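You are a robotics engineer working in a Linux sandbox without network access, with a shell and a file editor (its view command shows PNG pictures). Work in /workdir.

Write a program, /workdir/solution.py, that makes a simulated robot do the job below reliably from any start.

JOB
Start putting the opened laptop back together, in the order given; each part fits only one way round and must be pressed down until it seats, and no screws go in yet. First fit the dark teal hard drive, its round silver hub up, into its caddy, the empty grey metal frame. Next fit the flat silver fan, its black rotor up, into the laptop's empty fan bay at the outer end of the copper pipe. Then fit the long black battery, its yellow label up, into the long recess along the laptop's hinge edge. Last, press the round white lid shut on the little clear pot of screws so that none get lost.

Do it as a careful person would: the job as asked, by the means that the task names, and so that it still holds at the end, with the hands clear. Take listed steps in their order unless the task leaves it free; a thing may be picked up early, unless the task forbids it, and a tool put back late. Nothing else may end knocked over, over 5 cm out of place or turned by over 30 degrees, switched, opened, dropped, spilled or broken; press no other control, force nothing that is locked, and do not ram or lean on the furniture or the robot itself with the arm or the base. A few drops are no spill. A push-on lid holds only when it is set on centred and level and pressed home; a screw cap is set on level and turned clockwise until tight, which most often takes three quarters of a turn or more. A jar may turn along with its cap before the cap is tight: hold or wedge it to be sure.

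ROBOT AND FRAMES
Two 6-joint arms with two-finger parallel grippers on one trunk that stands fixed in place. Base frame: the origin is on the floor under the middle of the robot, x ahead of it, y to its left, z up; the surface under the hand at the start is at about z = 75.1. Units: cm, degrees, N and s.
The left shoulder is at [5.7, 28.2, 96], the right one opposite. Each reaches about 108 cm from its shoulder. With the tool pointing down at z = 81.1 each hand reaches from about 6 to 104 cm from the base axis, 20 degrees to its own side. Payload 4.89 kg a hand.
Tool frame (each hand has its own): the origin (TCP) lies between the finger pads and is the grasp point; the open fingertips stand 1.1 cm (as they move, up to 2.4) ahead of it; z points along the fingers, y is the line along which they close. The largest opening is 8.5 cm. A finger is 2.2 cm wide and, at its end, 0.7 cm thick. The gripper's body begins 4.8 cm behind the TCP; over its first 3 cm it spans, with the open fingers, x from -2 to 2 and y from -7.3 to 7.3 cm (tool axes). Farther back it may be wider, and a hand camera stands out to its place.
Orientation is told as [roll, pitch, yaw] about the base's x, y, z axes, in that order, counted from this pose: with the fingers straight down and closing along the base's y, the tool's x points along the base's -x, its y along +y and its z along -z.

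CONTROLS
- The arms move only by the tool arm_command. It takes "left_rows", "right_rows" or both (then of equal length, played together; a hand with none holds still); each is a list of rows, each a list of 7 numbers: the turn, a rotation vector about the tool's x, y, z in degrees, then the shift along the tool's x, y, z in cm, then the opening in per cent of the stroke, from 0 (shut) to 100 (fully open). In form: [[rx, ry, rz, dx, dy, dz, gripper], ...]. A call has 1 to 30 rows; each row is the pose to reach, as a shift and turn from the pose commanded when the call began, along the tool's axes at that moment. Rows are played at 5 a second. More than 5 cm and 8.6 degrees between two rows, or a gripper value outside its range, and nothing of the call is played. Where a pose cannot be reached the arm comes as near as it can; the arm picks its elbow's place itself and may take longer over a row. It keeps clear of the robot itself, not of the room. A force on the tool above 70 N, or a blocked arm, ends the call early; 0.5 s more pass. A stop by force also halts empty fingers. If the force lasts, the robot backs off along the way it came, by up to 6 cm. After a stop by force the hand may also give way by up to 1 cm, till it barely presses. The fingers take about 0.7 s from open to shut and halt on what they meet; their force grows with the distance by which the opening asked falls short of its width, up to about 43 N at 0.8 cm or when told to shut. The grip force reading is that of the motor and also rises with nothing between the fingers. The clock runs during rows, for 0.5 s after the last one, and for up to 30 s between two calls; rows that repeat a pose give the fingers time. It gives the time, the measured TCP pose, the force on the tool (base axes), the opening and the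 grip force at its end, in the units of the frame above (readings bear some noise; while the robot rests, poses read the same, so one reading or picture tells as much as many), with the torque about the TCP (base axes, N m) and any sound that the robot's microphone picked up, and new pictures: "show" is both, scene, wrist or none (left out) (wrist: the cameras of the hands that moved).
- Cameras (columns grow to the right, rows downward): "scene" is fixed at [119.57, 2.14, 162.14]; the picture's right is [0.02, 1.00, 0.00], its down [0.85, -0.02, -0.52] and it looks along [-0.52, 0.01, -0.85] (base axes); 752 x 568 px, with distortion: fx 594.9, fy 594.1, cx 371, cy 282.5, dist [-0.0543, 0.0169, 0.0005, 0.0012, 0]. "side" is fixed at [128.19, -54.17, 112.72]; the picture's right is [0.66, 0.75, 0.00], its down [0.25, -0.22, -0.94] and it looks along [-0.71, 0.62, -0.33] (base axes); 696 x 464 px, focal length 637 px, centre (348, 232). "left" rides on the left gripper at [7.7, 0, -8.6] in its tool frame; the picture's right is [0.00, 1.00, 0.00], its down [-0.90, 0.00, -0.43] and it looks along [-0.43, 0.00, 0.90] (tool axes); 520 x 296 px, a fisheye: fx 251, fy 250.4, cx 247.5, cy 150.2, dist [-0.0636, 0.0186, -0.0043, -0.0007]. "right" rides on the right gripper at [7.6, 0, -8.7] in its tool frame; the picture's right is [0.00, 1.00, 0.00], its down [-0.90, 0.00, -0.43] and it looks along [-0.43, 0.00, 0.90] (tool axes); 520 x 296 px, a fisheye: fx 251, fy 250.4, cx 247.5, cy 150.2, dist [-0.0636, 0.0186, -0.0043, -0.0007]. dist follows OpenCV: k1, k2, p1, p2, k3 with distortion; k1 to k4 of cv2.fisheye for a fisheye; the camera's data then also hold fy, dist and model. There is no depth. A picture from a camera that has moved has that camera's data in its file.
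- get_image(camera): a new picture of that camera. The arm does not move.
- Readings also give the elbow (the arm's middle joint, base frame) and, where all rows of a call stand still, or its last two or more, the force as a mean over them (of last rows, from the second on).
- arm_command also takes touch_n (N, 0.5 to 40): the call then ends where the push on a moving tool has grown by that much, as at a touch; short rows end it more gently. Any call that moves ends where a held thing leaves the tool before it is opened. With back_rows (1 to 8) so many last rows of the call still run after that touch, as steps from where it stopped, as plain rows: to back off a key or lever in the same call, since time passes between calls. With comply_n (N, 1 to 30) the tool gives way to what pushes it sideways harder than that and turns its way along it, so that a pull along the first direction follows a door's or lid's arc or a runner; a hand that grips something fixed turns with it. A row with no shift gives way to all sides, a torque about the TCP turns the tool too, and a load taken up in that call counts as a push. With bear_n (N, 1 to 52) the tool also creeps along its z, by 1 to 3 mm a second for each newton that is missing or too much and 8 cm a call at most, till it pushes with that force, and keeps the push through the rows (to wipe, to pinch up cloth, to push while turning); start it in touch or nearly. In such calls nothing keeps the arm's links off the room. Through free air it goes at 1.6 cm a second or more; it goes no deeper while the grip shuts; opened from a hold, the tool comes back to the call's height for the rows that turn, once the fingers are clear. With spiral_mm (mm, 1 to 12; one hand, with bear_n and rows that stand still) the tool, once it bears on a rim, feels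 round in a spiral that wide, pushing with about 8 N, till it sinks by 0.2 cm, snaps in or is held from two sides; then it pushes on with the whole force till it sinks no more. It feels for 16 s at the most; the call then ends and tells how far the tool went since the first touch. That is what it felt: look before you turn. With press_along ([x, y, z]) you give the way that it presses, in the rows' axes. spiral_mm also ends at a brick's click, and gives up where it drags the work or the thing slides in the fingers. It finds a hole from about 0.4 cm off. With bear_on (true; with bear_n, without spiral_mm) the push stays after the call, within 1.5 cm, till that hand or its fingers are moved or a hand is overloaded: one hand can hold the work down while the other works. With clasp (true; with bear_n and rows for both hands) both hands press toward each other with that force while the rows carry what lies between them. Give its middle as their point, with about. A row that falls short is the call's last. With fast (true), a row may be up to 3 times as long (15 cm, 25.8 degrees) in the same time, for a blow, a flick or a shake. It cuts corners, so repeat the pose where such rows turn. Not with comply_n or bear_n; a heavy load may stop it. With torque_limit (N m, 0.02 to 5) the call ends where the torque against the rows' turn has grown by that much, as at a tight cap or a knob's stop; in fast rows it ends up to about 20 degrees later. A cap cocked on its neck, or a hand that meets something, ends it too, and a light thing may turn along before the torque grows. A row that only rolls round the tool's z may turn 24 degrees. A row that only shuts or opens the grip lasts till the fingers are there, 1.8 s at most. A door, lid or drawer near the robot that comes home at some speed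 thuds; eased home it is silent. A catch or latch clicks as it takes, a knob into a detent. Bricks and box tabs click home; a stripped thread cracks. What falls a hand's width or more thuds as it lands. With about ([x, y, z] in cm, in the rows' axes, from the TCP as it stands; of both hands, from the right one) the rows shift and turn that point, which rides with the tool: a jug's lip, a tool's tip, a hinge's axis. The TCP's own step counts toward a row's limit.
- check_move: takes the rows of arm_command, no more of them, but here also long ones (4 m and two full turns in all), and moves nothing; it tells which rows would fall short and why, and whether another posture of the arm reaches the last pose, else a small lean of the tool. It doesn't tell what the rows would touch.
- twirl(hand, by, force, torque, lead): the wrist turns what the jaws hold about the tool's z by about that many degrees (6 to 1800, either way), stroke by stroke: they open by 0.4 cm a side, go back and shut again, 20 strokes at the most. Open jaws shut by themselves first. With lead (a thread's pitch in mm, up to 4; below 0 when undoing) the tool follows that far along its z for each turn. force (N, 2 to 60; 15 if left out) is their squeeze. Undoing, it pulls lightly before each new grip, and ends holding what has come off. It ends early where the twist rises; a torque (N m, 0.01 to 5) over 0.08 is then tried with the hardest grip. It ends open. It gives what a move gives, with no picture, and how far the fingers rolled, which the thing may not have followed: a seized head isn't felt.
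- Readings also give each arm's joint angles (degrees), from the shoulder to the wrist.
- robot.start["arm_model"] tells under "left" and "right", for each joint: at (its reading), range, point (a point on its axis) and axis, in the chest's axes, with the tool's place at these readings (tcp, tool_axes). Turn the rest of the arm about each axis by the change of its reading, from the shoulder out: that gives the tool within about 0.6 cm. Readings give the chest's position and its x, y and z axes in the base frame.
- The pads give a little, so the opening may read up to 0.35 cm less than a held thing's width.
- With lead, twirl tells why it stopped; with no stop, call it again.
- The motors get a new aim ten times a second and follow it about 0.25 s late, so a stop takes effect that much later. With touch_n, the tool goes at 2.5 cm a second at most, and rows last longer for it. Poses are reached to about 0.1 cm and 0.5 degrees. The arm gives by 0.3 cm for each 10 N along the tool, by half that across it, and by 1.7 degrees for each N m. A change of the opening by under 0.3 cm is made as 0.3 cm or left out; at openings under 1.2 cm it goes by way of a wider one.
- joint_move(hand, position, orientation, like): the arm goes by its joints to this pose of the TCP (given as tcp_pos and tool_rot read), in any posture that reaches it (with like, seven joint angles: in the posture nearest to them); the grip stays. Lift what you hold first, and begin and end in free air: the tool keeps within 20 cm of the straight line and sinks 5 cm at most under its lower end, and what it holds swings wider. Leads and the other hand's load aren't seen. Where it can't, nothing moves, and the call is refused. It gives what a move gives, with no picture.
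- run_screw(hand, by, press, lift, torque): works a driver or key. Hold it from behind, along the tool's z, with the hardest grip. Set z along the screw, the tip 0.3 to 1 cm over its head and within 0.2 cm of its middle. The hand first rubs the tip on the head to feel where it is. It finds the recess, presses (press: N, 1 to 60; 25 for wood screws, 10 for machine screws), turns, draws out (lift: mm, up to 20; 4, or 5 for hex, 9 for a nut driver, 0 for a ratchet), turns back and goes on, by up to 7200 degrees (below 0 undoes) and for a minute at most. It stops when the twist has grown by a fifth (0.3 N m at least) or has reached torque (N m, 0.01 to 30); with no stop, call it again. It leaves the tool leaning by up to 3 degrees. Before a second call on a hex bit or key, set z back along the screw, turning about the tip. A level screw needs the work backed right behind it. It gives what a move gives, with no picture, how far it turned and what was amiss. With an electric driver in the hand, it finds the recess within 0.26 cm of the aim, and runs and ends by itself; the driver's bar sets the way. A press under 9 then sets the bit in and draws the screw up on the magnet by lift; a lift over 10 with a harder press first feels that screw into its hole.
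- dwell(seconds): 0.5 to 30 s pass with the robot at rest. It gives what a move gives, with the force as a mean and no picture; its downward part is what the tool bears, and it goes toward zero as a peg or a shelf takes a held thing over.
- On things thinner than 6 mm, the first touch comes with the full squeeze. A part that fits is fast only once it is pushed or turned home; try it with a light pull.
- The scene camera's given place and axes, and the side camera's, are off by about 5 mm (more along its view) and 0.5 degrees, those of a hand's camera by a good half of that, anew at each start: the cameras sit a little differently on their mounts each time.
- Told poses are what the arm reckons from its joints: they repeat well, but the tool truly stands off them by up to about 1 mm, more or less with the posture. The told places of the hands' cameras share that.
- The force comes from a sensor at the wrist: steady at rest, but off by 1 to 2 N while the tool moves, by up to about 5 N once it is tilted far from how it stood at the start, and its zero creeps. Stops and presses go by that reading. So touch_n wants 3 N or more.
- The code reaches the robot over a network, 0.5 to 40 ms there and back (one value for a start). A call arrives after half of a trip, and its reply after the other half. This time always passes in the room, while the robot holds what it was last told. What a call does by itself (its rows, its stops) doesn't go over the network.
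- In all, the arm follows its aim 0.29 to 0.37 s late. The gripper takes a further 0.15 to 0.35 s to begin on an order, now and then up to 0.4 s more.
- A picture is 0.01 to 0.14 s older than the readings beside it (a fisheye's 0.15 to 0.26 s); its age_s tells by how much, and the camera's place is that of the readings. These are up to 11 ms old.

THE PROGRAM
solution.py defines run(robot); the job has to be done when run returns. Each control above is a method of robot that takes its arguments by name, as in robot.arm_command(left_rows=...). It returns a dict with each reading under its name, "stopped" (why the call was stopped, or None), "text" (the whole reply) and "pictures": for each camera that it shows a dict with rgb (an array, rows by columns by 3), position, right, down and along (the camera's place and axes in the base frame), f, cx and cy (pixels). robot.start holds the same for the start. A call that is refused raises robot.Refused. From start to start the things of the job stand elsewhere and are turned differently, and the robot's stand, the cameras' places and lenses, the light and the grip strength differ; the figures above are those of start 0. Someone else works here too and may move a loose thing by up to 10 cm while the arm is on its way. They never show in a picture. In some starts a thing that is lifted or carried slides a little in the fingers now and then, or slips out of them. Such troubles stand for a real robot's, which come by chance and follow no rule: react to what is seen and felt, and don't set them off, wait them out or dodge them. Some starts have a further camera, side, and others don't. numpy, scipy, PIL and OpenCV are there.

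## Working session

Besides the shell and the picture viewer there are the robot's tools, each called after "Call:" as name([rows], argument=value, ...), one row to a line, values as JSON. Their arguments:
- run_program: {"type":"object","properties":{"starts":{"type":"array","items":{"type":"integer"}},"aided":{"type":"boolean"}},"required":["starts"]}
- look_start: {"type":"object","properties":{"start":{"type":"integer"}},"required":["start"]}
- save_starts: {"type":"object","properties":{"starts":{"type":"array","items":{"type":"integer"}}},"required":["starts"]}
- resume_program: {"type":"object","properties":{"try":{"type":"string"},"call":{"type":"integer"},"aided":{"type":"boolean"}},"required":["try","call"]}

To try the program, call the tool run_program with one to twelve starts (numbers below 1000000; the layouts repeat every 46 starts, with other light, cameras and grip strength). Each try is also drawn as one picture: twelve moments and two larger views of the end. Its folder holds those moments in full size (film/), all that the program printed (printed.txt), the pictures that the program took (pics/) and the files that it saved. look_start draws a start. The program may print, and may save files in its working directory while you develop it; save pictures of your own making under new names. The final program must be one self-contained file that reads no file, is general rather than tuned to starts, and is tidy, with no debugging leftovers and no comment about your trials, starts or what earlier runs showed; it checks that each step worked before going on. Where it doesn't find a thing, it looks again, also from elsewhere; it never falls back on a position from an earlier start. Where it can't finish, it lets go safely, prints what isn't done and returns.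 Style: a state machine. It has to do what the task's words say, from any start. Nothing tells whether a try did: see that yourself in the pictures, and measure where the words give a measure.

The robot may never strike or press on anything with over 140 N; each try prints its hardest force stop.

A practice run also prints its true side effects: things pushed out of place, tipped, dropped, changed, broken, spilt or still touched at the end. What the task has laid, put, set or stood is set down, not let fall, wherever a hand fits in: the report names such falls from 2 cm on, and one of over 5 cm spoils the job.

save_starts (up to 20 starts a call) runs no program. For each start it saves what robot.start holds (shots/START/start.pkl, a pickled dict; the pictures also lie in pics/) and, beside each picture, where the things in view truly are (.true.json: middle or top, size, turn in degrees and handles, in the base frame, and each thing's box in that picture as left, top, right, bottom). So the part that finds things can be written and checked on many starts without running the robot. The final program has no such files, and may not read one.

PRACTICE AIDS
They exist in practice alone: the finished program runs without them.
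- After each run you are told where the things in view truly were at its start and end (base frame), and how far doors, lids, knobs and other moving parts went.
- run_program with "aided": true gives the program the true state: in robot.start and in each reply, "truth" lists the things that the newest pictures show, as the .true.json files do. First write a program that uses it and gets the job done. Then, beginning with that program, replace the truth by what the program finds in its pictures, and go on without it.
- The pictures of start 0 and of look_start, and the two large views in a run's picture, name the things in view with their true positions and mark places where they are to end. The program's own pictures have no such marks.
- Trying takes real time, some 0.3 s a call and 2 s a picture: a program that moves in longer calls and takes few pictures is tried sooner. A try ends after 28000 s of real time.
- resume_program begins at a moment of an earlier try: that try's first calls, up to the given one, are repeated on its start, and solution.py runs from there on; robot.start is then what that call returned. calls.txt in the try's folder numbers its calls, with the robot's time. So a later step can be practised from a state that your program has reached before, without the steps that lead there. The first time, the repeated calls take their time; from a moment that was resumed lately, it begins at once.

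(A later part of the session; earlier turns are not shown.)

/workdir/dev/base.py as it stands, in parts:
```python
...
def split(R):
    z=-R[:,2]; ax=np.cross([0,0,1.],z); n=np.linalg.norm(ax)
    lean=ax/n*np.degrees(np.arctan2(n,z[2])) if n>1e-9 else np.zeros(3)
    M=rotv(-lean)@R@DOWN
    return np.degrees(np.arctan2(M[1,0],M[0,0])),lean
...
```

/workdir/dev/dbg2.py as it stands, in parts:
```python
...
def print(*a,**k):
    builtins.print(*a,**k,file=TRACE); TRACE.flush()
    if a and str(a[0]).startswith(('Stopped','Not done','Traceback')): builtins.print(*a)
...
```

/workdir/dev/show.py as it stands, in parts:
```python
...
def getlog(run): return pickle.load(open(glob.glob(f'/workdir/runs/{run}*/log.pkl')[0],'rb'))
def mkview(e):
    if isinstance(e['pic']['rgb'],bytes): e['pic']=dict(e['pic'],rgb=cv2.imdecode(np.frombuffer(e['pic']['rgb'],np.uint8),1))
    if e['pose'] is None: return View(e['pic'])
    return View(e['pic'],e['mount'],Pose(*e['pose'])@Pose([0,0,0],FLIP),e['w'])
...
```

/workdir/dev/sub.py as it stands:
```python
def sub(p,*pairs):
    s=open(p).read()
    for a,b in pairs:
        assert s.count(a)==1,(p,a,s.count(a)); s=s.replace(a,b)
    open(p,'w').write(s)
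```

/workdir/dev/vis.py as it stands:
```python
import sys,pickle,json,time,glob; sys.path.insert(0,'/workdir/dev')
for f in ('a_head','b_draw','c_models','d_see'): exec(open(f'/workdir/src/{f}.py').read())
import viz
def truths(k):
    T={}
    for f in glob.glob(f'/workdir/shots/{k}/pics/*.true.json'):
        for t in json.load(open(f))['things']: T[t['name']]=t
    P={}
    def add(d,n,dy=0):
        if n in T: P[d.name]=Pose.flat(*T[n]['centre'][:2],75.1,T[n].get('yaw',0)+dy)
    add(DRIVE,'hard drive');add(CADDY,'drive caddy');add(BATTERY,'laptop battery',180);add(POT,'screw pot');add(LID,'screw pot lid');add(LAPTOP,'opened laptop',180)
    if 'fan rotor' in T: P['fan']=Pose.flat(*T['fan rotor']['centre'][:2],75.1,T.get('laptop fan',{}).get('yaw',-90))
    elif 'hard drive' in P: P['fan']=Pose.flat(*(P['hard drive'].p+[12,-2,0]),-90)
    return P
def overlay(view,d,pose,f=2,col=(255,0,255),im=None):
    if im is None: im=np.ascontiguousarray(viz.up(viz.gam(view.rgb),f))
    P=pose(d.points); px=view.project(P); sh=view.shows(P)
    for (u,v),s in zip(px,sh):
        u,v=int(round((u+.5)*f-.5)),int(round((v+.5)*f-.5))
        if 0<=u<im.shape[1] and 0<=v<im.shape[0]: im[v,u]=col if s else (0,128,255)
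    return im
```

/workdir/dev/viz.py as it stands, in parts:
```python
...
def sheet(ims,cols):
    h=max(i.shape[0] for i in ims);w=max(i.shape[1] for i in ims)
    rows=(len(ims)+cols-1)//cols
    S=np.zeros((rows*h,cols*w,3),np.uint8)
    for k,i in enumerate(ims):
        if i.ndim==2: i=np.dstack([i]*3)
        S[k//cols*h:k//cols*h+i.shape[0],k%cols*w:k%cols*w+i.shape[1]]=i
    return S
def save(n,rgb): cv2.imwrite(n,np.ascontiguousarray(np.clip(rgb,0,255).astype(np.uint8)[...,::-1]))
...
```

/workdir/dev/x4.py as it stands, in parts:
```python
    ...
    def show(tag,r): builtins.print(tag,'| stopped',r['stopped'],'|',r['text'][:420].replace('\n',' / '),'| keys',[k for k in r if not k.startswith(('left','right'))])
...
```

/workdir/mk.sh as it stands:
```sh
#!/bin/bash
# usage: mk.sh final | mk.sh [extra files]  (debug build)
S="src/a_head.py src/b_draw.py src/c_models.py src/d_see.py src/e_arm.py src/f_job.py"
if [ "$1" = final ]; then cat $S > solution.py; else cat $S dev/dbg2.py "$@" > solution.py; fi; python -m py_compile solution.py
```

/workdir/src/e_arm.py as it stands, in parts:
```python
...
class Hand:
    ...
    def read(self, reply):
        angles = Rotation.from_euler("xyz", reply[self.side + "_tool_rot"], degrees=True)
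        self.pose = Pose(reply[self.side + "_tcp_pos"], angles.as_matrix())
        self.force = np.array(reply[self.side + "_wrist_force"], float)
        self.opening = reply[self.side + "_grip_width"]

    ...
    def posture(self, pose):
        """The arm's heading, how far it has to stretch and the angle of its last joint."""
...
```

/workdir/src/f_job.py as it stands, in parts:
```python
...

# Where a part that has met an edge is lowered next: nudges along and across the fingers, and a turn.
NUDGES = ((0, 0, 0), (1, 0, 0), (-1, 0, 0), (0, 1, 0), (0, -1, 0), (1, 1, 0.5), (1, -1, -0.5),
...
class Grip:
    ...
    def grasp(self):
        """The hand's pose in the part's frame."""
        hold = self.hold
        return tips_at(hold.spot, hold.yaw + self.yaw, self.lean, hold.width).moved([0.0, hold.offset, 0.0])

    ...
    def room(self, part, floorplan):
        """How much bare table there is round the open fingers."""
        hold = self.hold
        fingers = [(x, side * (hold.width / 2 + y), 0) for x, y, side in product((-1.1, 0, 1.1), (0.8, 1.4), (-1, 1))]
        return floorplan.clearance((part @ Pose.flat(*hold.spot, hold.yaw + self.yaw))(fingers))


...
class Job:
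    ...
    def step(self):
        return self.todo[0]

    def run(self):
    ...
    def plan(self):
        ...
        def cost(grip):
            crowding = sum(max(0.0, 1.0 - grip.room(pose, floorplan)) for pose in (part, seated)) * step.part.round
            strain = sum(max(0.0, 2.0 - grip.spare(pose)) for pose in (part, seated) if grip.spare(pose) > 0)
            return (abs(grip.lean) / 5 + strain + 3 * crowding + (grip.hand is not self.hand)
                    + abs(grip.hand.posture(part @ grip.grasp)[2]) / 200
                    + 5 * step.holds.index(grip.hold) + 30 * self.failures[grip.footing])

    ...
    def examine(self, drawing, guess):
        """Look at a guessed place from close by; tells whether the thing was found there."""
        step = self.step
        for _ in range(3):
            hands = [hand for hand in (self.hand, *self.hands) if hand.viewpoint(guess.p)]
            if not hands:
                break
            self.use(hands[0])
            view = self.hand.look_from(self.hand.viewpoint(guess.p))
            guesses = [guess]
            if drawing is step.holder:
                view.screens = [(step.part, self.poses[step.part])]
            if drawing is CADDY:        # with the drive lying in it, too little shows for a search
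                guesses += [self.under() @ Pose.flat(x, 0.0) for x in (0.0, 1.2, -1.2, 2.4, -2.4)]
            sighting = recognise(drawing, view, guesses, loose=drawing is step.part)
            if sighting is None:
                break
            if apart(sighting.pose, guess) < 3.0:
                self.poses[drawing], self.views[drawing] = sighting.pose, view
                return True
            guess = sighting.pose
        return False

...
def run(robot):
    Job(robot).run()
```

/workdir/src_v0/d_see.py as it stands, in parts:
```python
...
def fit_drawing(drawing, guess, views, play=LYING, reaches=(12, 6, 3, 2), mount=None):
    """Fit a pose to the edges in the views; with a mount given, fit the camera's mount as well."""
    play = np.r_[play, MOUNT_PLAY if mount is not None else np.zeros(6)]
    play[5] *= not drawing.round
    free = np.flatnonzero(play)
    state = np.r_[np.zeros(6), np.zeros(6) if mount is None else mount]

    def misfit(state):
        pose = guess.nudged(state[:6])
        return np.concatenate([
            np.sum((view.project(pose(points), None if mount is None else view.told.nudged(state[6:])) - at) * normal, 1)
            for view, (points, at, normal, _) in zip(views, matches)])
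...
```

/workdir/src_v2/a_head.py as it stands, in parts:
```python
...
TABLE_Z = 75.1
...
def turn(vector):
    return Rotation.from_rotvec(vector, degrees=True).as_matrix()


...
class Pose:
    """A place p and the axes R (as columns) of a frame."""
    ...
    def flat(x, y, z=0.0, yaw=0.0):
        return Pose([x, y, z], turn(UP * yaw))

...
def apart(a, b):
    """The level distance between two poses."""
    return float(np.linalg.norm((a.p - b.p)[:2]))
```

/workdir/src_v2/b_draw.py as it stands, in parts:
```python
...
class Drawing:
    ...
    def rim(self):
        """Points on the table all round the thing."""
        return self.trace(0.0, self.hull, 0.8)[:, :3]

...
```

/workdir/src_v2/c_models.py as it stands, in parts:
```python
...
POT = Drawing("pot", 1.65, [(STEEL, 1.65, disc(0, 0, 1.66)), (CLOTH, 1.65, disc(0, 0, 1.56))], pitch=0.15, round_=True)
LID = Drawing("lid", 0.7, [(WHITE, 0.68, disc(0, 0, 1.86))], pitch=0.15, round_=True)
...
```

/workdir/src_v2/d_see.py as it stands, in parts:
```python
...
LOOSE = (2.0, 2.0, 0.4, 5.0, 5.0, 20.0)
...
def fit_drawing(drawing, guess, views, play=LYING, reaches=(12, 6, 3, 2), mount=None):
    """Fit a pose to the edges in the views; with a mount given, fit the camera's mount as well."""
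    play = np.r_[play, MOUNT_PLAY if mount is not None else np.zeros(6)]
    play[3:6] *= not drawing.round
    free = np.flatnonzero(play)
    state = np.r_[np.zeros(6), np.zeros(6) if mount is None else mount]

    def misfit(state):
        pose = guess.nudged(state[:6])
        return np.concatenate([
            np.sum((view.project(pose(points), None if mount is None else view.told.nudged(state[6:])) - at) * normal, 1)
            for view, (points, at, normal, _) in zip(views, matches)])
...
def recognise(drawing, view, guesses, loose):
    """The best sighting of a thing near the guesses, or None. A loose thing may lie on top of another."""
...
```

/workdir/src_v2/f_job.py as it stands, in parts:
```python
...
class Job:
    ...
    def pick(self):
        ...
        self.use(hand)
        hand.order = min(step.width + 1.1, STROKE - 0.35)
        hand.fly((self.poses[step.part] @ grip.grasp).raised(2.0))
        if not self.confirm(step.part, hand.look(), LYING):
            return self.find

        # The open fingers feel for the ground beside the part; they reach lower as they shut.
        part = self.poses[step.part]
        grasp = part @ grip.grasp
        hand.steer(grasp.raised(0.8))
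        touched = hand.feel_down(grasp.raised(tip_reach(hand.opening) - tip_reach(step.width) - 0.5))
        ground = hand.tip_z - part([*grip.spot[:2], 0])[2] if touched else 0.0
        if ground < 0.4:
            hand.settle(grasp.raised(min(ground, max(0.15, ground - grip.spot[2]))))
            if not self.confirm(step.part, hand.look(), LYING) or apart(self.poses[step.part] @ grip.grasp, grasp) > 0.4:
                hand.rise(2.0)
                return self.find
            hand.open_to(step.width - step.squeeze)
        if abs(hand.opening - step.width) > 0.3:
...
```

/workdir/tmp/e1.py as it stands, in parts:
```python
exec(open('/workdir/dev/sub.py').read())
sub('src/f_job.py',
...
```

```bash
cd /workdir; for s in 58 73 46 93; do echo == $s; tac runs/032_start$s/trace.txt | awk '{print} /^DROP/{exit}' | tac | head -8 | cut -c1-150; done
```

```text
== 58
DROP drop (-1.57 -1.36 1.30 | 0.20 t0.0)
t380 c274 LET_GO lid [left] held (0.02 -0.02 -2.40 | 79.70 t0.0) w 3.64 miss (-1.64 -1.34 1.29 | 0.00 t0.0)
t384 c276 FIND lid [left] 
     v61 REC lid None [0.16, 0.65, 0.6, 0.46, 0.43, 0.47, 0.0]
     v63 laptop (49.58 13.32 75.10 | 91.15 t0.0) fit 0.92 shown 1.59 moved 0.08 [ 0.08 -0.22 -0.18 -0.38  0.48 -0.19]
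     v66 REC lid (103.11 -11.35 76.87 | 0.00 t0.0) fit 0.93 shown 0.55 [0.56, 0.56, 0.56, 0.56, 0.93]
     v67 REC pot (60.28 -8.96 75.10 | 0.00 t0.0) fit 0.84 shown 1.00 [0.84, 0.84, 0.44]
t426 c303 JUDGE lid [right] miss (42.84 -2.39 0.27 | 0.00 t0.0) snapped False
== 73
DROP drop (-0.03 -0.56 1.30 | 0.07 t0.0)
t330 c238 LET_GO lid [left] held (0.03 0.00 -2.31 | 119.80 t0.3) w 3.68 miss (-0.03 -0.56 1.39 | 0.00 t0.3)
t333 c240 FIND lid [left] 
     v56 REC lid None [0.36, 0.3, 0.28, 0.25, 0.13]
     v58 laptop (49.70 13.33 75.10 | 91.16 t0.0) fit 0.89 shown 1.51 moved 0.04 [-0.24  0.54 -0.27 -0.32  0.01 -0.11]
     v61 REC lid (103.47 -11.20 76.67 | 0.00 t0.0) fit 0.72 shown 0.56 [0.56, 0.54, 0.56, 0.54, 0.72]
     v62 REC pot None [0.66, 0.66, 0.37]
     v64 REC pot None [0.13, 0.66]
== 46
DROP drop (-0.15 -0.39 1.30 | -2.87 t0.0)
t259 c191 LET_GO lid [left] held (0.02 0.03 -2.29 | 79.80 t0.4) w 3.67 miss (-0.15 -0.43 1.24 | 0.00 t0.1)
t262 c193 FIND lid [left] 
     v45 REC lid None [0.29, 0.35, 0.33, 0.0, 0.0, 0.31, 0.24]
     v47 laptop (54.18 14.65 75.10 | -88.84 t0.0) fit 0.93 shown 1.59 moved 0.15 [-0.27 -0.08 -0.23 -0.11  0.1   0.04]
     v50 REC lid (103.64 -11.15 76.73 | 0.00 t0.0) fit 0.88 shown 0.55 [0.64, 0.64, 0.64, 0.64, 0.88]
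     v51 REC pot None [0.61, 0.61]
     v53 REC pot None [0.63, 0.63]
== 93
DROP drop (0.24 -0.80 1.30 | -2.54 t0.0)
t625 c405 LET_GO lid [right] held (0.04 -0.05 -2.39 | 80.10 t0.0) w 3.67 miss (0.18 -0.79 1.27 | 0.00 t0.1)
t628 c407 FIND lid [right] 
     v83 REC lid None [0.22, 0.29, 0.33, 0.27, 0.27, 0.12, 0.31]
     v85 REC lid None [0.28, 0.28, 0.17, 0.15, 0.15]
     v86 REC lid None [0.32, 0.32, 0.32, 0.32, 0.16, 0.0, 0.0, 0.12]
     v87 REC lid None [0.23, 0.23, 0.31, 0.31, 0.38, 0.38, 0.0, 0.0]
     v89 REC lid None [0.22, 0.27, 0.29, 0.29, 0.32, 0.27, 0.23, 0.26]
```

```bash
cd /workdir && cat > dev/multi.py <<'E'
# usage: multi.py zoom raw|fit RUN:i,j RUN:k ... -> tmp/a.png
import sys,subprocess
from PIL import Image
z,mode=sys.argv[1:3]; ims=[]
for a in sys.argv[3:]:
    r,i=a.split(':')
    for k in i.split(','):
        subprocess.run(['python','/workdir/dev/show.py',r,k,z]+(['raw'] if mode=='raw' else []))
        im=Image.open('/workdir/tmp/a.png').copy(); ims.append(im.crop((0,0,int(520*float(z)),int(296*float(z)))))
w,h=ims[0].size; c=max(1,1600//w); o=Image.new('RGB',(w*c,h*((len(ims)+c-1)//c)))
for n,im in enumerate(ims): o.paste(im,(n%c*w,n//c*h))
o.save('/workdir/tmp/a.png')
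E
python dev/multi.py 1.5 raw 032_start58:61,66 032_start73:56,62 032_start46:45 032_start93:83
```

```text
(no output)
```

View /workdir/tmp/a.png

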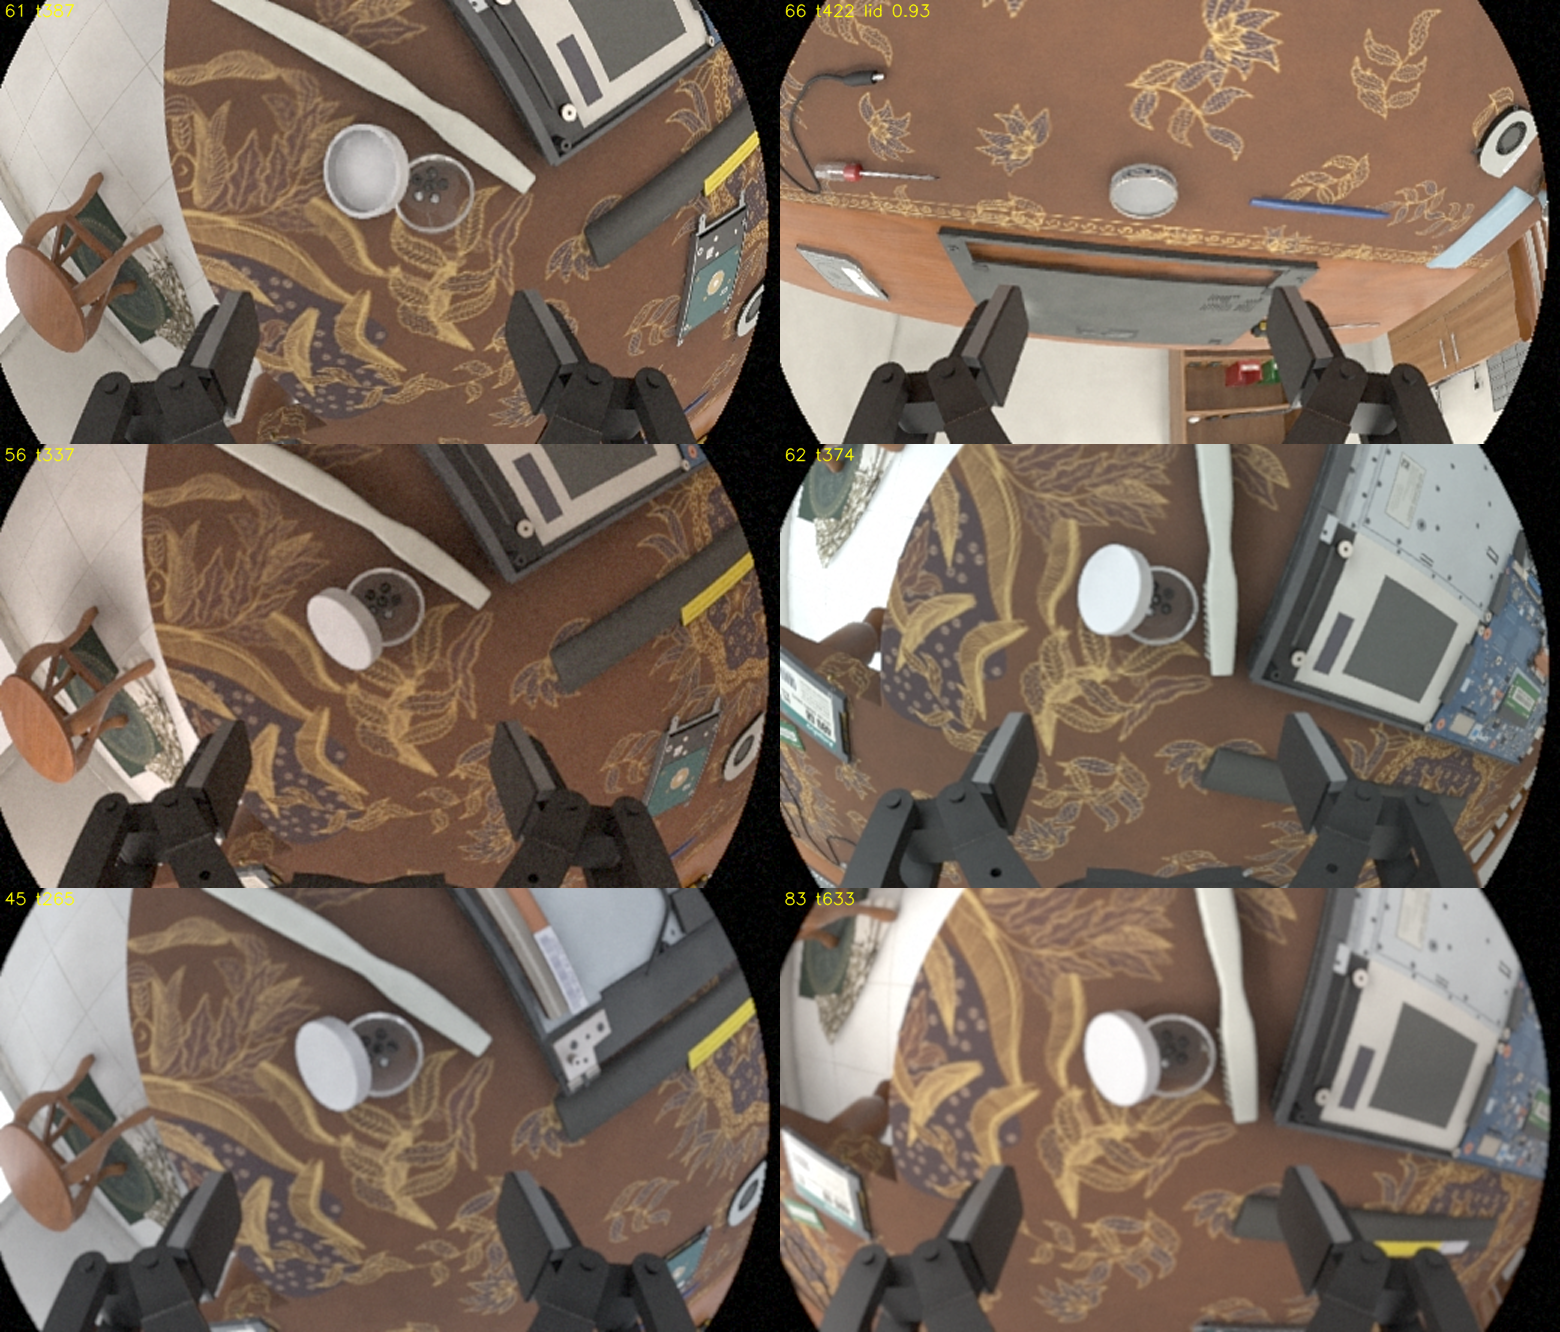

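```bash
cd /workdir && python - <<'E'
exec(open('/workdir/dev/sub.py').read())
sub('src/d_see.py',('play[3:6] *= not drawing.round','play[5] *= not drawing.round'))
E
cat > tmp/t_lean.py <<'E'
import sys; sys.argv=['x']; __name__='m'
exec(open('/workdir/dev/show.py').read())
LEAN=Pose([1.7,0,1.22],turn([0,41,0]))
ims=[]
for run,i,pot in (('032_start73',56,(60.3,-9)),('032_start73',62,(60.3,-9)),('032_start46',45,(60.4,-8.9)),('032_start46',51,(60.4,-8.9)),('032_start93',83,(65.3,-14)),('032_start58',61,(60.3,-9))):
    v=mkview(getlog(run)[i]); gs=[Pose.flat(*pot,TABLE_Z,y)@LEAN for y in range(0,360,20)]
    S=[fit_drawing(LID,g,[v],LOOSE,(12,8,5,3,2)) for g in gs]
    print(run,i,[round(s.fit,2) for s in S])
    s=recognise(LID,v,gs,True)
    im=np.ascontiguousarray(viz.up(viz.gam(v.rgb),1.5))
    if s: print('   ',np.round(s.pose([0,0,.35]),2),round(s.pose.tilt,1),np.round(s.pose.R[:,2],2),s.fit,s.shown); overlay(v,LID,s.pose,1.5,(255,0,255),im)
    ims.append(im[50:300,250:550])
viz.save('/workdir/tmp/a.png',viz.sheet(ims,3))
E
python tmp/t_lean.py
```

```text
032_start73 56 [0.36, 0.38, 0.33, 0.2, 0.25, 0.3, 0.24, 0.22, 0.17, 0.13, 0.31, 0.35, 0.6, 1.0, 1.0, 0.44, 0.33, 0.33]
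    [ 60.35 -10.94  76.48] 44.1 [-0.09 -0.69  0.72] 1.0 0.5584415584415584
032_start73 62 [0.35, 0.4, 0.19, 0.21, 0.33, 0.36, 0.28, 0.27, 0.22, 0.16, 0.37, 0.28, 0.73, 1.0, 0.95, 0.49, 0.37, 0.37]
    [ 60.35 -10.87  76.52] 43.5 [-0.09 -0.68  0.73] 1.0 0.5714285714285714
032_start46 45 [0.3, 0.33, 0.35, 0.3, 0.27, 0.29, 0.26, 0.2, 0.19, 0.11, 0.36, 0.5, 1.0, 1.0, 0.47, 0.42, 0.36, 0.37]
    [ 59.6  -10.6   76.55] 43.0 [-0.27 -0.63  0.73] 1.0 0.5584415584415584
032_start46 51 [0.3, 0.43, 0.23, 0.19, 0.31, 0.35, 0.28, 0.26, 0.23, 0.16, 0.4, 0.6, 1.0, 1.0, 0.5, 0.45, 0.26, 0.49]
    [ 59.7  -10.56  76.59] 42.8 [-0.28 -0.62  0.73] 1.0 0.5844155844155844
032_start93 83 [0.37, 0.33, 0.21, 0.16, 0.33, 0.34, 0.3, 0.25, 0.24, 0.15, 0.04, 0.25, 0.28, 0.64, 1.0, 1.0, 0.49, 0.42]
    [ 65.8  -16.05  76.52] 42.6 [ 0.16 -0.66  0.74] 1.0 0.5584415584415584
032_start58 61 [0.31, 0.29, 0.24, 0.21, 0.33, 0.31, 0.29, 0.24, 0.19, 0.13, 0.4, 0.45, 0.56, 0.19, 0.49, 0.24, 0.4, 0.4]
    [ 58.53 -10.98  75.11] 1.0 [-0.02 -0.    1.  ] 0.7647058823529411 0.6623376623376623
```

```bash
cd /workdir && python - <<'E'
exec(open('/workdir/dev/sub.py').read())
sub('src/f_job.py',
('''# Where a part that has met an edge''','''# How the lid leans on the pot when it has slid off the rim.
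LEANING = Pose([1.7, 0.0, 1.24], turn([0.0, 43.0, 0.0]))

# Where a part that has met an edge'''),
('''            sighting = recognise(drawing, view, guesses, loose=drawing is step.part)
            if sighting is None:
                break
''','''            by_pot = drawing is LID and POT in self.poses and apart(guess, self.poses[POT]) < 20.0
            if by_pot:
                guesses += [self.poses[POT] @ Pose.flat(0.0, 0.0, 0.0, yaw) @ LEANING for yaw in range(0, 360, 20)]
            sighting = recognise(drawing, view, guesses, loose=drawing is step.part)
            if sighting is None or (drawing is LID and not by_pot and sighting.pose.p[2] > TABLE_Z + 0.4):
                break           # a wider disc on the table looks like a lid that lies higher
'''),
('''            crowding = sum(max(0.0, 1.0 - grip.room(pose, floorplan)) for pose in (part, seated)) * step.part.round
''','''            grasp = part @ grip.grasp
            crowding = sum(max(0.0, 1.0 - grip.room(pose, floorplan)) for pose in (part, seated))
'''),
('''            return (abs(grip.lean) / 5 + strain + 3 * crowding + (grip.hand is not self.hand)
                    + abs(grip.hand.posture(part @ grip.grasp)[2]) / 200
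''','''            return (abs(grip.lean) / 5 + strain + (grip.hand is not self.hand) + abs(grip.hand.posture(grasp)[2]) / 200
                    + (3 * crowding + 30 * grasp.R[2, 0]) * step.part.round     # the camera stays on the high side
'''))
E
sed -i 's/^PARTS=.*/PARTS=((STEPS[3],10),)/' dev/x7.py && ./mk.sh dev/x7.py
```

```text
(no output)
```

Call:
run_program(starts=[73,46,93,99])

```text
start 73: the program ran to its end; ended at 460 s after 339 calls; force stops 0; side effects: screw pot tipped; screw pot was pushed out of place; picture: runs/033_start73/film.png
truly, at the start (base frame, cm): drive caddy middle [89.0, 0.4, 75.4], turned 159.0 degrees; opened laptop middle [49.6, 13.3, 76.5], turned -89.0 degrees; screw pot middle [60.3, -9.0, 76.1], turned -90.0 degrees; caddy screw middle [88.0, 33.0, 76.3], turned -90.0 degrees; fan screw middle [88.5, 31.5, 76.3], turned -90.0 degrees; hard drive middle [79.0, 18.0, 75.4], turned 0.0 degrees; caddy screw middle [90.0, 31.0, 76.3], turned -90.0 degrees; steel parts dish middle [90.0, 33.0, 76.6], turned -90.0 degrees; 4 GB memory module middle [55.9, 21.2, 76.6], turned -89.0 degrees; screw pot lid middle [57.0, -18.0, 75.4], turned -90.0 degrees; solid state drive middle [75.5, -33.0, 75.4], turned -98.0 degrees; laptop battery middle [68.6, 11.4, 75.5], turned -90.0 degrees; copper heat sink middle [47.3, 24.5, 76.6], turned -89.0 degrees; fan rotor middle [91.0, 16.0, 75.4], turned to 0.0 degrees (shut 0.0, open 360.0); toothbrush middle [54.9, -8.3, 75.8], turned 23.0 degrees; laptop fan middle [91.6, 15.8, 75.4], turned -90.0 degrees
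truly, at the end (base frame, cm): drive caddy middle [89.0, 0.4, 75.4], turned 159.0 degrees; opened laptop middle [49.6, 13.3, 76.5], turned -89.0 degrees; screw pot middle [60.3, -9.2, 76.5], turned -55.0 degrees; drive bay screw middle [60.6, -9.0, 76.0], turned -54.0 degrees; cover screw middle [60.1, -8.2, 76.3], turned -59.0 degrees; screw pot lid middle [56.9, -10.6, 75.4], turned -1.0 degrees; toothbrush middle [54.8, -7.7, 75.8], turned 23.0 degrees; laptop battery middle [68.6, 11.4, 75.5], turned -90.0 degrees; solid state drive middle [75.5, -33.0, 75.4], turned -98.0 degrees; hard drive middle [79.0, 18.0, 75.4], turned 0.0 degrees; laptop charging plug middle [96.5, -28.9, 75.5], turned 0.0 degrees; 8 GB memory module middle [82.0, -40.0, 75.2], turned -78.0 degrees; thermal paste tin middle [104.5, -11.0, 75.7], turned -90.0 degrees; fan rotor middle [91.0, 16.0, 75.4], turned to 0.0 degrees (shut 0.0, open 360.0); laptop screen lid middle [49.7, 13.3, 75.3], turned to -0.0 degrees (shut 0.0, open 130.0); laptop fan middle [91.6, 15.8, 75.4], turned -90.0 degrees
truly, parts that move: fan rotor turns from 0 (shut) to 360 (open) degrees: 0 at the start, 0 to 0 on the way, 0 at the end; laptop screen lid turns from 0 (shut) to 130 (open) degrees: -0 at the start, -0 to -0 on the way, -0 at the end
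lid  lid f p
lid drop (-0.09 -2.97 1.30 | 1.52 t0.0) f p g f p
lid drop (-0.06 0.15 1.30 | 1.52 t0.0) f P f P f p
lid drop (-0.87 -0.58 1.30 | 2.14 t0.0) f p g f p
lid drop (-0.50 -0.22 1.30 | -4.51 t0.0) f p f p
lid drop (-2.34 -2.16 1.30 | 1.92 t0.0) f SLIDE f SLIDE f p g f p g f STUCK the pot is nowhere to be seen
lid end after 7 drop (-2.34 -2.16 1.30 | 1.92 t0.0)

start 46: the program ran to its end; ended at 444 s after 293 calls; force stops 0; side effects: none; picture: runs/033_start46/film.png
truly, at the start (base frame, cm): drive caddy middle [94.7, 3.3, 75.4], turned -9.0 degrees; opened laptop middle [54.1, 14.6, 76.5], turned 91.0 degrees; screw pot middle [60.3, -9.0, 76.1], turned -90.0 degrees; laptop screen lid middle [54.0, 14.6, 75.3], turned to -0.0 degrees (shut 0.0, open 130.0); wireless card middle [56.9, 9.9, 76.7], turned 91.0 degrees; screw pot lid middle [57.0, -18.0, 75.4], turned -90.0 degrees; 4 GB memory module middle [47.8, 6.7, 76.6], turned 91.0 degrees; laptop battery middle [68.6, 11.4, 75.5], turned -90.0 degrees; toothbrush middle [54.9, -8.3, 75.8], turned 23.0 degrees; copper heat sink middle [56.4, 3.5, 76.6], turned 91.0 degrees; hard drive middle [79.0, 18.0, 75.4], turned 0.0 degrees; solid state drive middle [75.5, -33.0, 75.4], turned -98.0 degrees; 8 GB memory module middle [82.0, -40.0, 75.2], turned -78.0 degrees; steel parts dish middle [90.0, 33.0, 76.6], turned -90.0 degrees
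truly, at the end (base frame, cm): drive caddy middle [94.7, 3.3, 75.4], turned -9.0 degrees; opened laptop middle [54.1, 14.6, 76.5], turned 91.0 degrees; screw pot middle [60.5, -8.5, 76.1], turned -89.0 degrees; screw pot lid middle [60.5, -8.5, 77.1], turned -75.0 degrees; toothbrush middle [54.6, -7.7, 75.8], turned 24.0 degrees; copper heat sink middle [56.4, 3.5, 76.6], turned 91.0 degrees; heat sink screw middle [53.3, 3.6, 76.7], turned 91.0 degrees; heat sink screw middle [50.5, 3.5, 76.7], turned 91.0 degrees; wireless card screw middle [58.4, 9.9, 76.6], turned 91.0 degrees; wireless card middle [56.9, 9.9, 76.7], turned 91.0 degrees; heat sink screw middle [53.4, 8.7, 76.7], turned 91.0 degrees; laptop battery middle [68.6, 11.4, 75.5], turned -90.0 degrees; heat sink screw middle [50.5, 8.7, 76.7], turned 91.0 degrees; 4 GB memory module middle [47.8, 6.7, 76.6], turned 91.0 degrees; laptop screen lid middle [54.0, 14.6, 75.3], turned to -0.0 degrees (shut 0.0, open 130.0); solid state drive middle [75.5, -33.0, 75.4], turned -98.0 degrees
truly, parts that move: laptop screen lid turns from 0 (shut) to 130 (open) degrees: -0 at the start, -0 to -0 on the way, -0 at the end; fan rotor turns from 0 (shut) to 360 (open) degrees: 0 at the start, 0 to 0 on the way, 0 at the end
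lid  lid f p
lid drop (1.12 -1.92 1.30 | 2.39 t0.0) f p g f p
lid drop (0.02 0.89 1.30 | 3.18 t0.0) f p f p
lid end after 10 drop (0.40 -1.51 1.30 | 0.58 t0.0) f p c l g f

start 93: the program ran to its end; ended at 1246 s after 905 calls; force stops 0; side effects: none; picture: runs/033_start93/film.png
truly, at the start (base frame, cm): drive caddy middle [87.8, -0.8, 75.4], turned 87.0 degrees; opened laptop middle [54.6, 8.3, 76.5], turned -89.0 degrees; screw pot middle [65.3, -14.0, 76.1], turned -90.0 degrees; copper heat sink middle [52.3, 19.5, 76.6], turned -89.0 degrees; 4 GB memory module middle [60.9, 16.2, 76.6], turned -89.0 degrees; wireless card middle [51.8, 13.1, 76.7], turned -89.0 degrees; laptop screen lid middle [54.7, 8.3, 75.3], turned to -0.0 degrees (shut 0.0, open 130.0); screw pot lid middle [62.0, -23.0, 75.4], turned -90.0 degrees; toothbrush middle [59.9, -13.3, 75.8], turned 23.0 degrees; laptop battery middle [73.6, 6.4, 75.5], turned -90.0 degrees; hard drive middle [84.0, 13.0, 75.4], turned 0.0 degrees; solid state drive middle [80.5, -38.0, 75.4], turned -98.0 degrees; steel parts dish middle [95.0, 28.0, 76.6], turned -90.0 degrees
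truly, at the end (base frame, cm): drive caddy middle [87.8, -0.8, 75.4], turned 87.0 degrees; opened laptop middle [54.6, 8.3, 76.5], turned -89.0 degrees; screw pot middle [66.5, -13.5, 76.1], turned -89.0 degrees; screw pot lid middle [65.8, -13.7, 77.5], turned 63.0 degrees; cover screw middle [66.5, -13.5, 75.7], turned 111.0 degrees; cover screw middle [66.8, -12.9, 75.7], turned -9.0 degrees; toothbrush middle [59.8, -13.3, 75.8], turned 23.0 degrees; laptop battery middle [73.6, 6.4, 75.5], turned -90.0 degrees; laptop screen lid middle [54.7, 8.3, 75.3], turned to -0.0 degrees (shut 0.0, open 130.0); solid state drive middle [80.5, -38.0, 75.4], turned -98.0 degrees; wireless card middle [51.8, 13.1, 76.7], turned -89.0 degrees; 4 GB memory module middle [60.9, 16.2, 76.6], turned -89.0 degrees; hard drive middle [84.0, 13.0, 75.4], turned 0.0 degrees; copper heat sink middle [52.3, 19.5, 76.6], turned -89.0 degrees; 8 GB memory module middle [87.0, -45.0, 75.2], turned -78.0 degrees; fan rotor middle [96.0, 11.0, 75.4], turned to 0.0 degrees (shut 0.0, open 360.0)
truly, parts that move: laptop screen lid turns from 0 (shut) to 130 (open) degrees: -0 at the start, -0 to -0 on the way, -0 at the end; fan rotor turns from 0 (shut) to 360 (open) degrees: 0 at the start, 0 to 0 on the way, 0 at the end
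lid  lid f p
lid drop (1.14 -0.13 1.30 | 1.28 t0.0) f SLIDE f p
lid drop (0.26 -0.81 1.30 | -2.54 t0.0) f p c l l l l l l l l l l l l l ASIDE g f p c l l g f p c l l l l g f p c l g f p c l g f P f P f p c l g f P f P f p c l g f p c l g f p c l g f P f P f p c l l l l g f P f P f p c l l l g f p STUCK limit
lid end after 10 drop (0.26 -0.81 1.30 | -2.54 t0.0)

start 99: the program ran to its end; ended at 412 s after 265 calls; force stops 0; side effects: none; picture: runs/033_start99/film.png
truly, at the start (base frame, cm): drive caddy middle [78.7, -18.1, 75.4], turned -126.0 degrees; opened laptop middle [44.6, 8.3, 76.5], turned -89.0 degrees; screw pot middle [55.3, -14.0, 76.1], turned -90.0 degrees; 4 GB memory module middle [50.9, 16.2, 76.6], turned -89.0 degrees; copper heat sink middle [42.3, 19.5, 76.6], turned -89.0 degrees; wireless card middle [41.8, 13.1, 76.7], turned -89.0 degrees; screw pot lid middle [52.0, -23.0, 75.4], turned -90.0 degrees; laptop screen lid middle [44.7, 8.3, 75.3], turned to -0.0 degrees (shut 0.0, open 130.0); toothbrush middle [49.9, -13.3, 75.8], turned 23.0 degrees; laptop battery middle [63.6, 6.4, 75.5], turned -90.0 degrees; solid state drive middle [70.5, -38.0, 75.4], turned -98.0 degrees; hard drive middle [74.0, 13.0, 75.4], turned 0.0 degrees; 8 GB memory module middle [77.0, -45.0, 75.2], turned -78.0 degrees; laptop charging plug middle [91.5, -33.9, 75.5], turned 0.0 degrees; steel parts dish middle [85.0, 28.0, 76.6], turned -90.0 degrees; fan rotor middle [86.0, 11.0, 75.4], turned to 0.0 degrees (shut 0.0, open 360.0)
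truly, at the end (base frame, cm): drive caddy middle [78.7, -18.1, 75.4], turned -126.0 degrees; opened laptop middle [44.6, 8.3, 76.5], turned -89.0 degrees; screw pot middle [55.2, -13.5, 76.1], turned -91.0 degrees; screw pot lid middle [55.2, -13.5, 77.1], turned -95.0 degrees; toothbrush middle [49.8, -13.1, 75.8], turned 23.0 degrees; laptop battery middle [63.6, 6.4, 75.5], turned -90.0 degrees; laptop screen lid middle [44.7, 8.3, 75.3], turned to -0.0 degrees (shut 0.0, open 130.0); solid state drive middle [70.5, -38.0, 75.4], turned -98.0 degrees; heat sink screw middle [48.2, 14.2, 76.7], turned -89.0 degrees; heat sink screw middle [45.3, 14.2, 76.7], turned -89.0 degrees; 4 GB memory module middle [50.9, 16.2, 76.6], turned -89.0 degrees; wireless card middle [41.8, 13.1, 76.7], turned -89.0 degrees; hard drive middle [74.0, 13.0, 75.4], turned 0.0 degrees; heat sink screw middle [48.2, 19.4, 76.7], turned -89.0 degrees; copper heat sink middle [42.3, 19.5, 76.6], turned -89.0 degrees; fan rotor middle [86.0, 11.0, 75.4], turned to 0.0 degrees (shut 0.0, open 360.0)
truly, parts that move: laptop screen lid turns from 0 (shut) to 130 (open) degrees: -0 at the start, -0 to -0 on the way, -0 at the end; fan rotor turns from 0 (shut) to 360 (open) degrees: 0 at the start, 0 to 0 on the way, 0 at the end
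lid  lid f p
lid end after 10 drop (2.89 -0.92 1.30 | 0.50 t0.0) f p c l g f
```

```bash
cd /workdir; for s in 73 93; do echo == $s; tac runs/033_start$s/trace.txt | awk '{print} /^DROP/{exit}' | tac | head -44 | cut -c1-140; done
```

```text
== 73
DROP drop (-2.34 -2.16 1.30 | 1.92 t0.0)
t282 c192 LET_GO lid [left] held (0.29 -0.10 -2.33 | 80.21 t0.4) w 3.72 miss (-2.45 -2.03 1.22 | -0.00 t0.4)
t286 c194 FIND lid [left] 
     v44 REC lid (57.11 -10.48 75.10 | -159.97 t0.0) fit 1.00 shown 0.73 [0.28, 0.31, 0.26, 0.52, 0.21, 0.28, 0.33, 0.23, 0.22, 0.17, 0.04, 
     v45 REC pot (60.59 -9.18 75.10 | 0.00 t0.0) fit 1.00 shown 1.00 [1.0, 1.0, 0.33]
t291 c200 JUDGE lid [left] miss (3.71 0.02 -1.50 | 0.00 t0.0) snapped False
t291 c200 PLAN lid [left] 
t291 c200 SLIDE lid [left] 
     v46 lid (57.11 -10.48 75.10 | -159.97 t0.0) fit 0.00 shown 0.00 moved 0.00 
t295 c204 FIND lid [left] 
     v47 REC lid (57.14 -10.47 75.10 | -159.97 t0.0) fit 1.00 shown 0.69 [1.0, 1.0, 0.31, 0.51, 0.56, 0.24, 0.14, 0.32, 0.25, 0.22, 0.04, 0.
     v48 REC pot (60.59 -9.21 75.10 | 0.00 t0.0) fit 1.00 shown 1.00 [1.0, 1.0, 0.37]
t300 c210 JUDGE lid [left] miss (3.67 0.00 -1.50 | 0.00 t0.0) snapped False
t300 c210 PLAN lid [left] 
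t300 c210 SLIDE lid [left] 
     v49 lid (57.14 -10.47 75.10 | -159.97 t0.0) fit 0.00 shown 0.00 moved 0.00 
t305 c214 FIND lid [left] 
     v50 REC lid (57.10 -10.46 75.10 | -159.97 t0.0) fit 1.00 shown 0.68 [1.0, 1.0, 0.4, 0.49, 0.53, 0.21, 0.34, 0.3, 0.23, 0.22, 0.02, 0.04
     v51 REC pot (60.60 -9.22 75.10 | 0.00 t0.0) fit 1.00 shown 1.00 [1.0, 1.0, 0.32]
t310 c220 JUDGE lid [left] miss (3.71 -0.03 -1.50 | 0.00 t0.0) snapped False
t310 c220 PLAN lid [left] 
t310 c220 PICK lid [left] left hold 0 100 0 spare 18.1 16.3 aside None
     v52 lid (57.14 -10.45 75.10 | -159.97 t0.0) fit 0.96 shown 0.61 moved 0.03 
     feel True off goal (0.09 -0.06 1.22 | -0.23 t0.5) tip 0.82 F [-1.3 -0.6  2.5] w 4.96
t316 c225 LET_GO lid [left] held None w 4.96
t320 c227 FIND lid [left] 
     v53 REC lid (56.92 -10.60 75.10 | -159.97 t0.0) fit 1.00 shown 0.68 [1.0, 1.0, 0.52, 0.34, 0.35, 0.42, 0.36, 0.32, 0.25, 0.22, 0.15, 0.
     v54 REC pot (60.90 -8.69 75.10 | 0.00 t0.0) fit 1.00 shown 1.00 [1.0, 1.0, 0.38]
t326 c234 JUDGE lid [left] miss (4.39 0.43 -1.50 | 0.00 t0.0) snapped False
t326 c234 PLAN lid [left] 
t326 c234 PICK lid [left] left hold 0 80 0 spare 18.2 16.4 aside None
     v55 lid (56.90 -10.56 75.10 | -159.97 t0.0) fit 1.00 shown 0.60 moved 0.04 
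     feel True off goal (0.08 -0.09 1.48 | -0.33 t0.4) tip 1.05 F [-0.1  0.   0. ] w 4.8
t332 c239 LET_GO lid [left] held None w 4.8
t335 c241 FIND lid [left] 
     v56 REC lid (56.91 -10.58 75.10 | -159.97 t0.0) fit 1.00 shown 0.68 [1.0, 1.0, 0.23, 0.47, 0.21, 0.17, 0.36, 0.19, 0.28, 0.22, 0.19, 0.
     v57 REC pot None [0.18, 0.33, 0.28]
     v59 REC pot None [0.35, 0.32, 0.13]
     v60 REC pot None [0.25]
     v61 REC pot None [0.15]
     v63 REC pot None [0.16, 0.28]
     v64 REC pot None [0.29, 0.27]
     v67 REC pot None [0.28, 0.27]
     v68 REC pot None [0.27, 0.37]
== 93
DROP drop (0.26 -0.81 1.30 | -2.54 t0.0)
t363 c236 LET_GO lid [right] held (0.03 -0.10 -2.36 | 39.80 t0.1) w 3.67 miss (0.30 -0.84 1.30 | 0.00 t0.0)
t367 c238 FIND lid [right] 
     v56 REC lid (65.38 -14.70 77.26 | -2.60 t0.7) fit 1.00 shown 0.69 [1.0, 0.47, 0.51, 0.16, 0.16, 0.33, 0.26, 0.27, 0.24, 0.2, 0.16, 0.16
t370 c241 JUDGE lid [right] miss (0.25 -0.75 0.66 | 0.00 t0.7) snapped False
t370 c241 PLAN lid [right] 
t370 c241 PICK lid [right] right hold 0 300 0 spare 24.0 23.7 aside None
     v57 lid (65.39 -14.72 77.26 | -2.60 t0.7) fit 1.00 shown 0.62 moved 0.02 
     feel False off goal (0.05 0.06 -0.03 | -0.30 t0.0) tip 1.71 F [ 0.   0.9 -0.1] w 4.84
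     v58 lid (65.36 -14.70 77.26 | -2.60 t0.7) fit 1.00 shown 0.61 moved 0.03 
     v59 HELD (-0.04 -0.10 -2.34 | 59.80 t0.0) [1.0, 1.0, 1.0, 0.0]
t387 c253 CARRY lid [right] held (-0.04 -0.10 -2.34 | 59.80 t0.0) w 3.67
     v60 HELD (-0.02 -0.08 -2.35 | 59.80 t0.0) [0.92, 0.92, 0.92, 0.0]
     v61 HELD (-0.05 -0.09 -2.35 | 59.80 t0.0) [1.0, 1.0, 1.0, 0.0]
     v61 pot (65.20 -13.94 75.10 | 0.00 t0.0) fit 0.99 shown 1.00 moved 0.04 
t389 c256 LOWER lid [right] held (-0.05 -0.09 -2.35 | 59.80 t0.0) w 3.67
     v62 HELD (-0.03 -0.09 -2.35 | 59.80 t0.0) [0.97, 0.97, 0.97, 0.0]
     v62 pot (65.15 -13.91 75.10 | 0.00 t0.0) fit 1.00 shown 0.37 moved 0.06 
     feel True off goal (0.03 0.01 1.01 | 0.00 t0.1) tip 2.26 F [0.8 1.2 0.9] w 3.67
t401 c265 LOWER lid [right] held (-0.03 -0.09 -2.35 | 59.80 t0.0) w 3.67
     v63 HELD (-0.02 -0.09 -2.35 | 59.80 t0.0) [0.97, 0.97, 1.0, 0.0]
     v63 pot (65.16 -13.92 75.10 | 0.00 t0.0) fit 1.00 shown 0.21 moved 0.01 
     feel True off goal (0.02 0.05 1.03 | 0.00 t0.1) tip 2.28 F [0.9 0.7 0.3] w 3.67
t408 c271 LOWER lid [right] held (-0.02 -0.09 -2.35 | 59.80 t0.0) w 3.67
     v64 HELD (-0.01 -0.11 -2.35 | 59.80 t0.0) [1.0, 1.0, 1.0, 0.0]
     v64 pot (65.19 -13.91 75.10 | 0.00 t0.0) fit 1.00 shown 0.25 moved 0.03 
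     feel True off goal (-0.01 -0.01 1.03 | 0.00 t0.1) tip 2.28 F [0.5 1.  0.8] w 3.67
t416 c277 LOWER lid [right] held (-0.01 -0.11 -2.35 | 59.80 t0.0) w 3.67
     v65 HELD (0.00 -0.11 -2.35 | 59.80 t0.0) [1.0, 1.0, 1.0, 0.0]
     v65 pot (65.18 -13.96 75.10 | 0.00 t0.0) fit 1.00 shown 0.26 moved 0.04 
     feel True off goal (-0.02 -0.07 1.02 | 0.00 t0.1) tip 2.27 F [0.8 0.7 0.9] w 3.67
t423 c283 LOWER lid [right] held (0.00 -0.11 -2.35 | 59.80 t0.0) w 3.67
     v66 HELD (-0.01 -0.10 -2.35 | 59.80 t0.0) [1.0, 1.0, 1.0, 0.0]
     v66 pot (65.15 -13.96 75.10 | 0.00 t0.0) fit 1.00 shown 0.24 moved 0.03 
     feel True off goal (-0.02 -0.01 1.01 | -0.00 t0.1) tip 2.26 F [0.4 0.8 1. ] w 3.67
t432 c291 LOWER lid [right] held (-0.01 -0.10 -2.35 | 59.80 t0.0) w 3.67
     v67 HELD (-0.05 -0.11 -2.35 | 59.80 t0.0) [1.0, 1.0, 0.97, 0.0]
     v67 pot (65.14 -13.97 75.10 | 0.00 t0.0) fit 1.00 shown 0.19 moved 0.01 
     feel True off goal (0.01 0.01 1.01 | -0.00 t0.4) tip 2.26 F [0.3 2.  0.6] w 3.67
t440 c297 LOWER lid [right] held (-0.05 -0.11 -2.35 | 59.80 t0.0) w 3.67
     v68 HELD (-0.02 -0.04 -2.35 | 59.80 t0.0) [0.89, 0.89, 0.89, 0.0]
     v68 pot (65.19 -13.95 75.10 | 0.00 t0.0) fit 1.00 shown 0.28 moved 0.05 
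     feel True off goal (0.04 -0.00 1.02 | -0.00 t0.1) tip 2.27 F [0.5 1.4 0.5] w 3.67
t449 c305 LOWER lid [right] held (-0.02 -0.04 -2.35 | 59.80 t0.0) w 3.67
```

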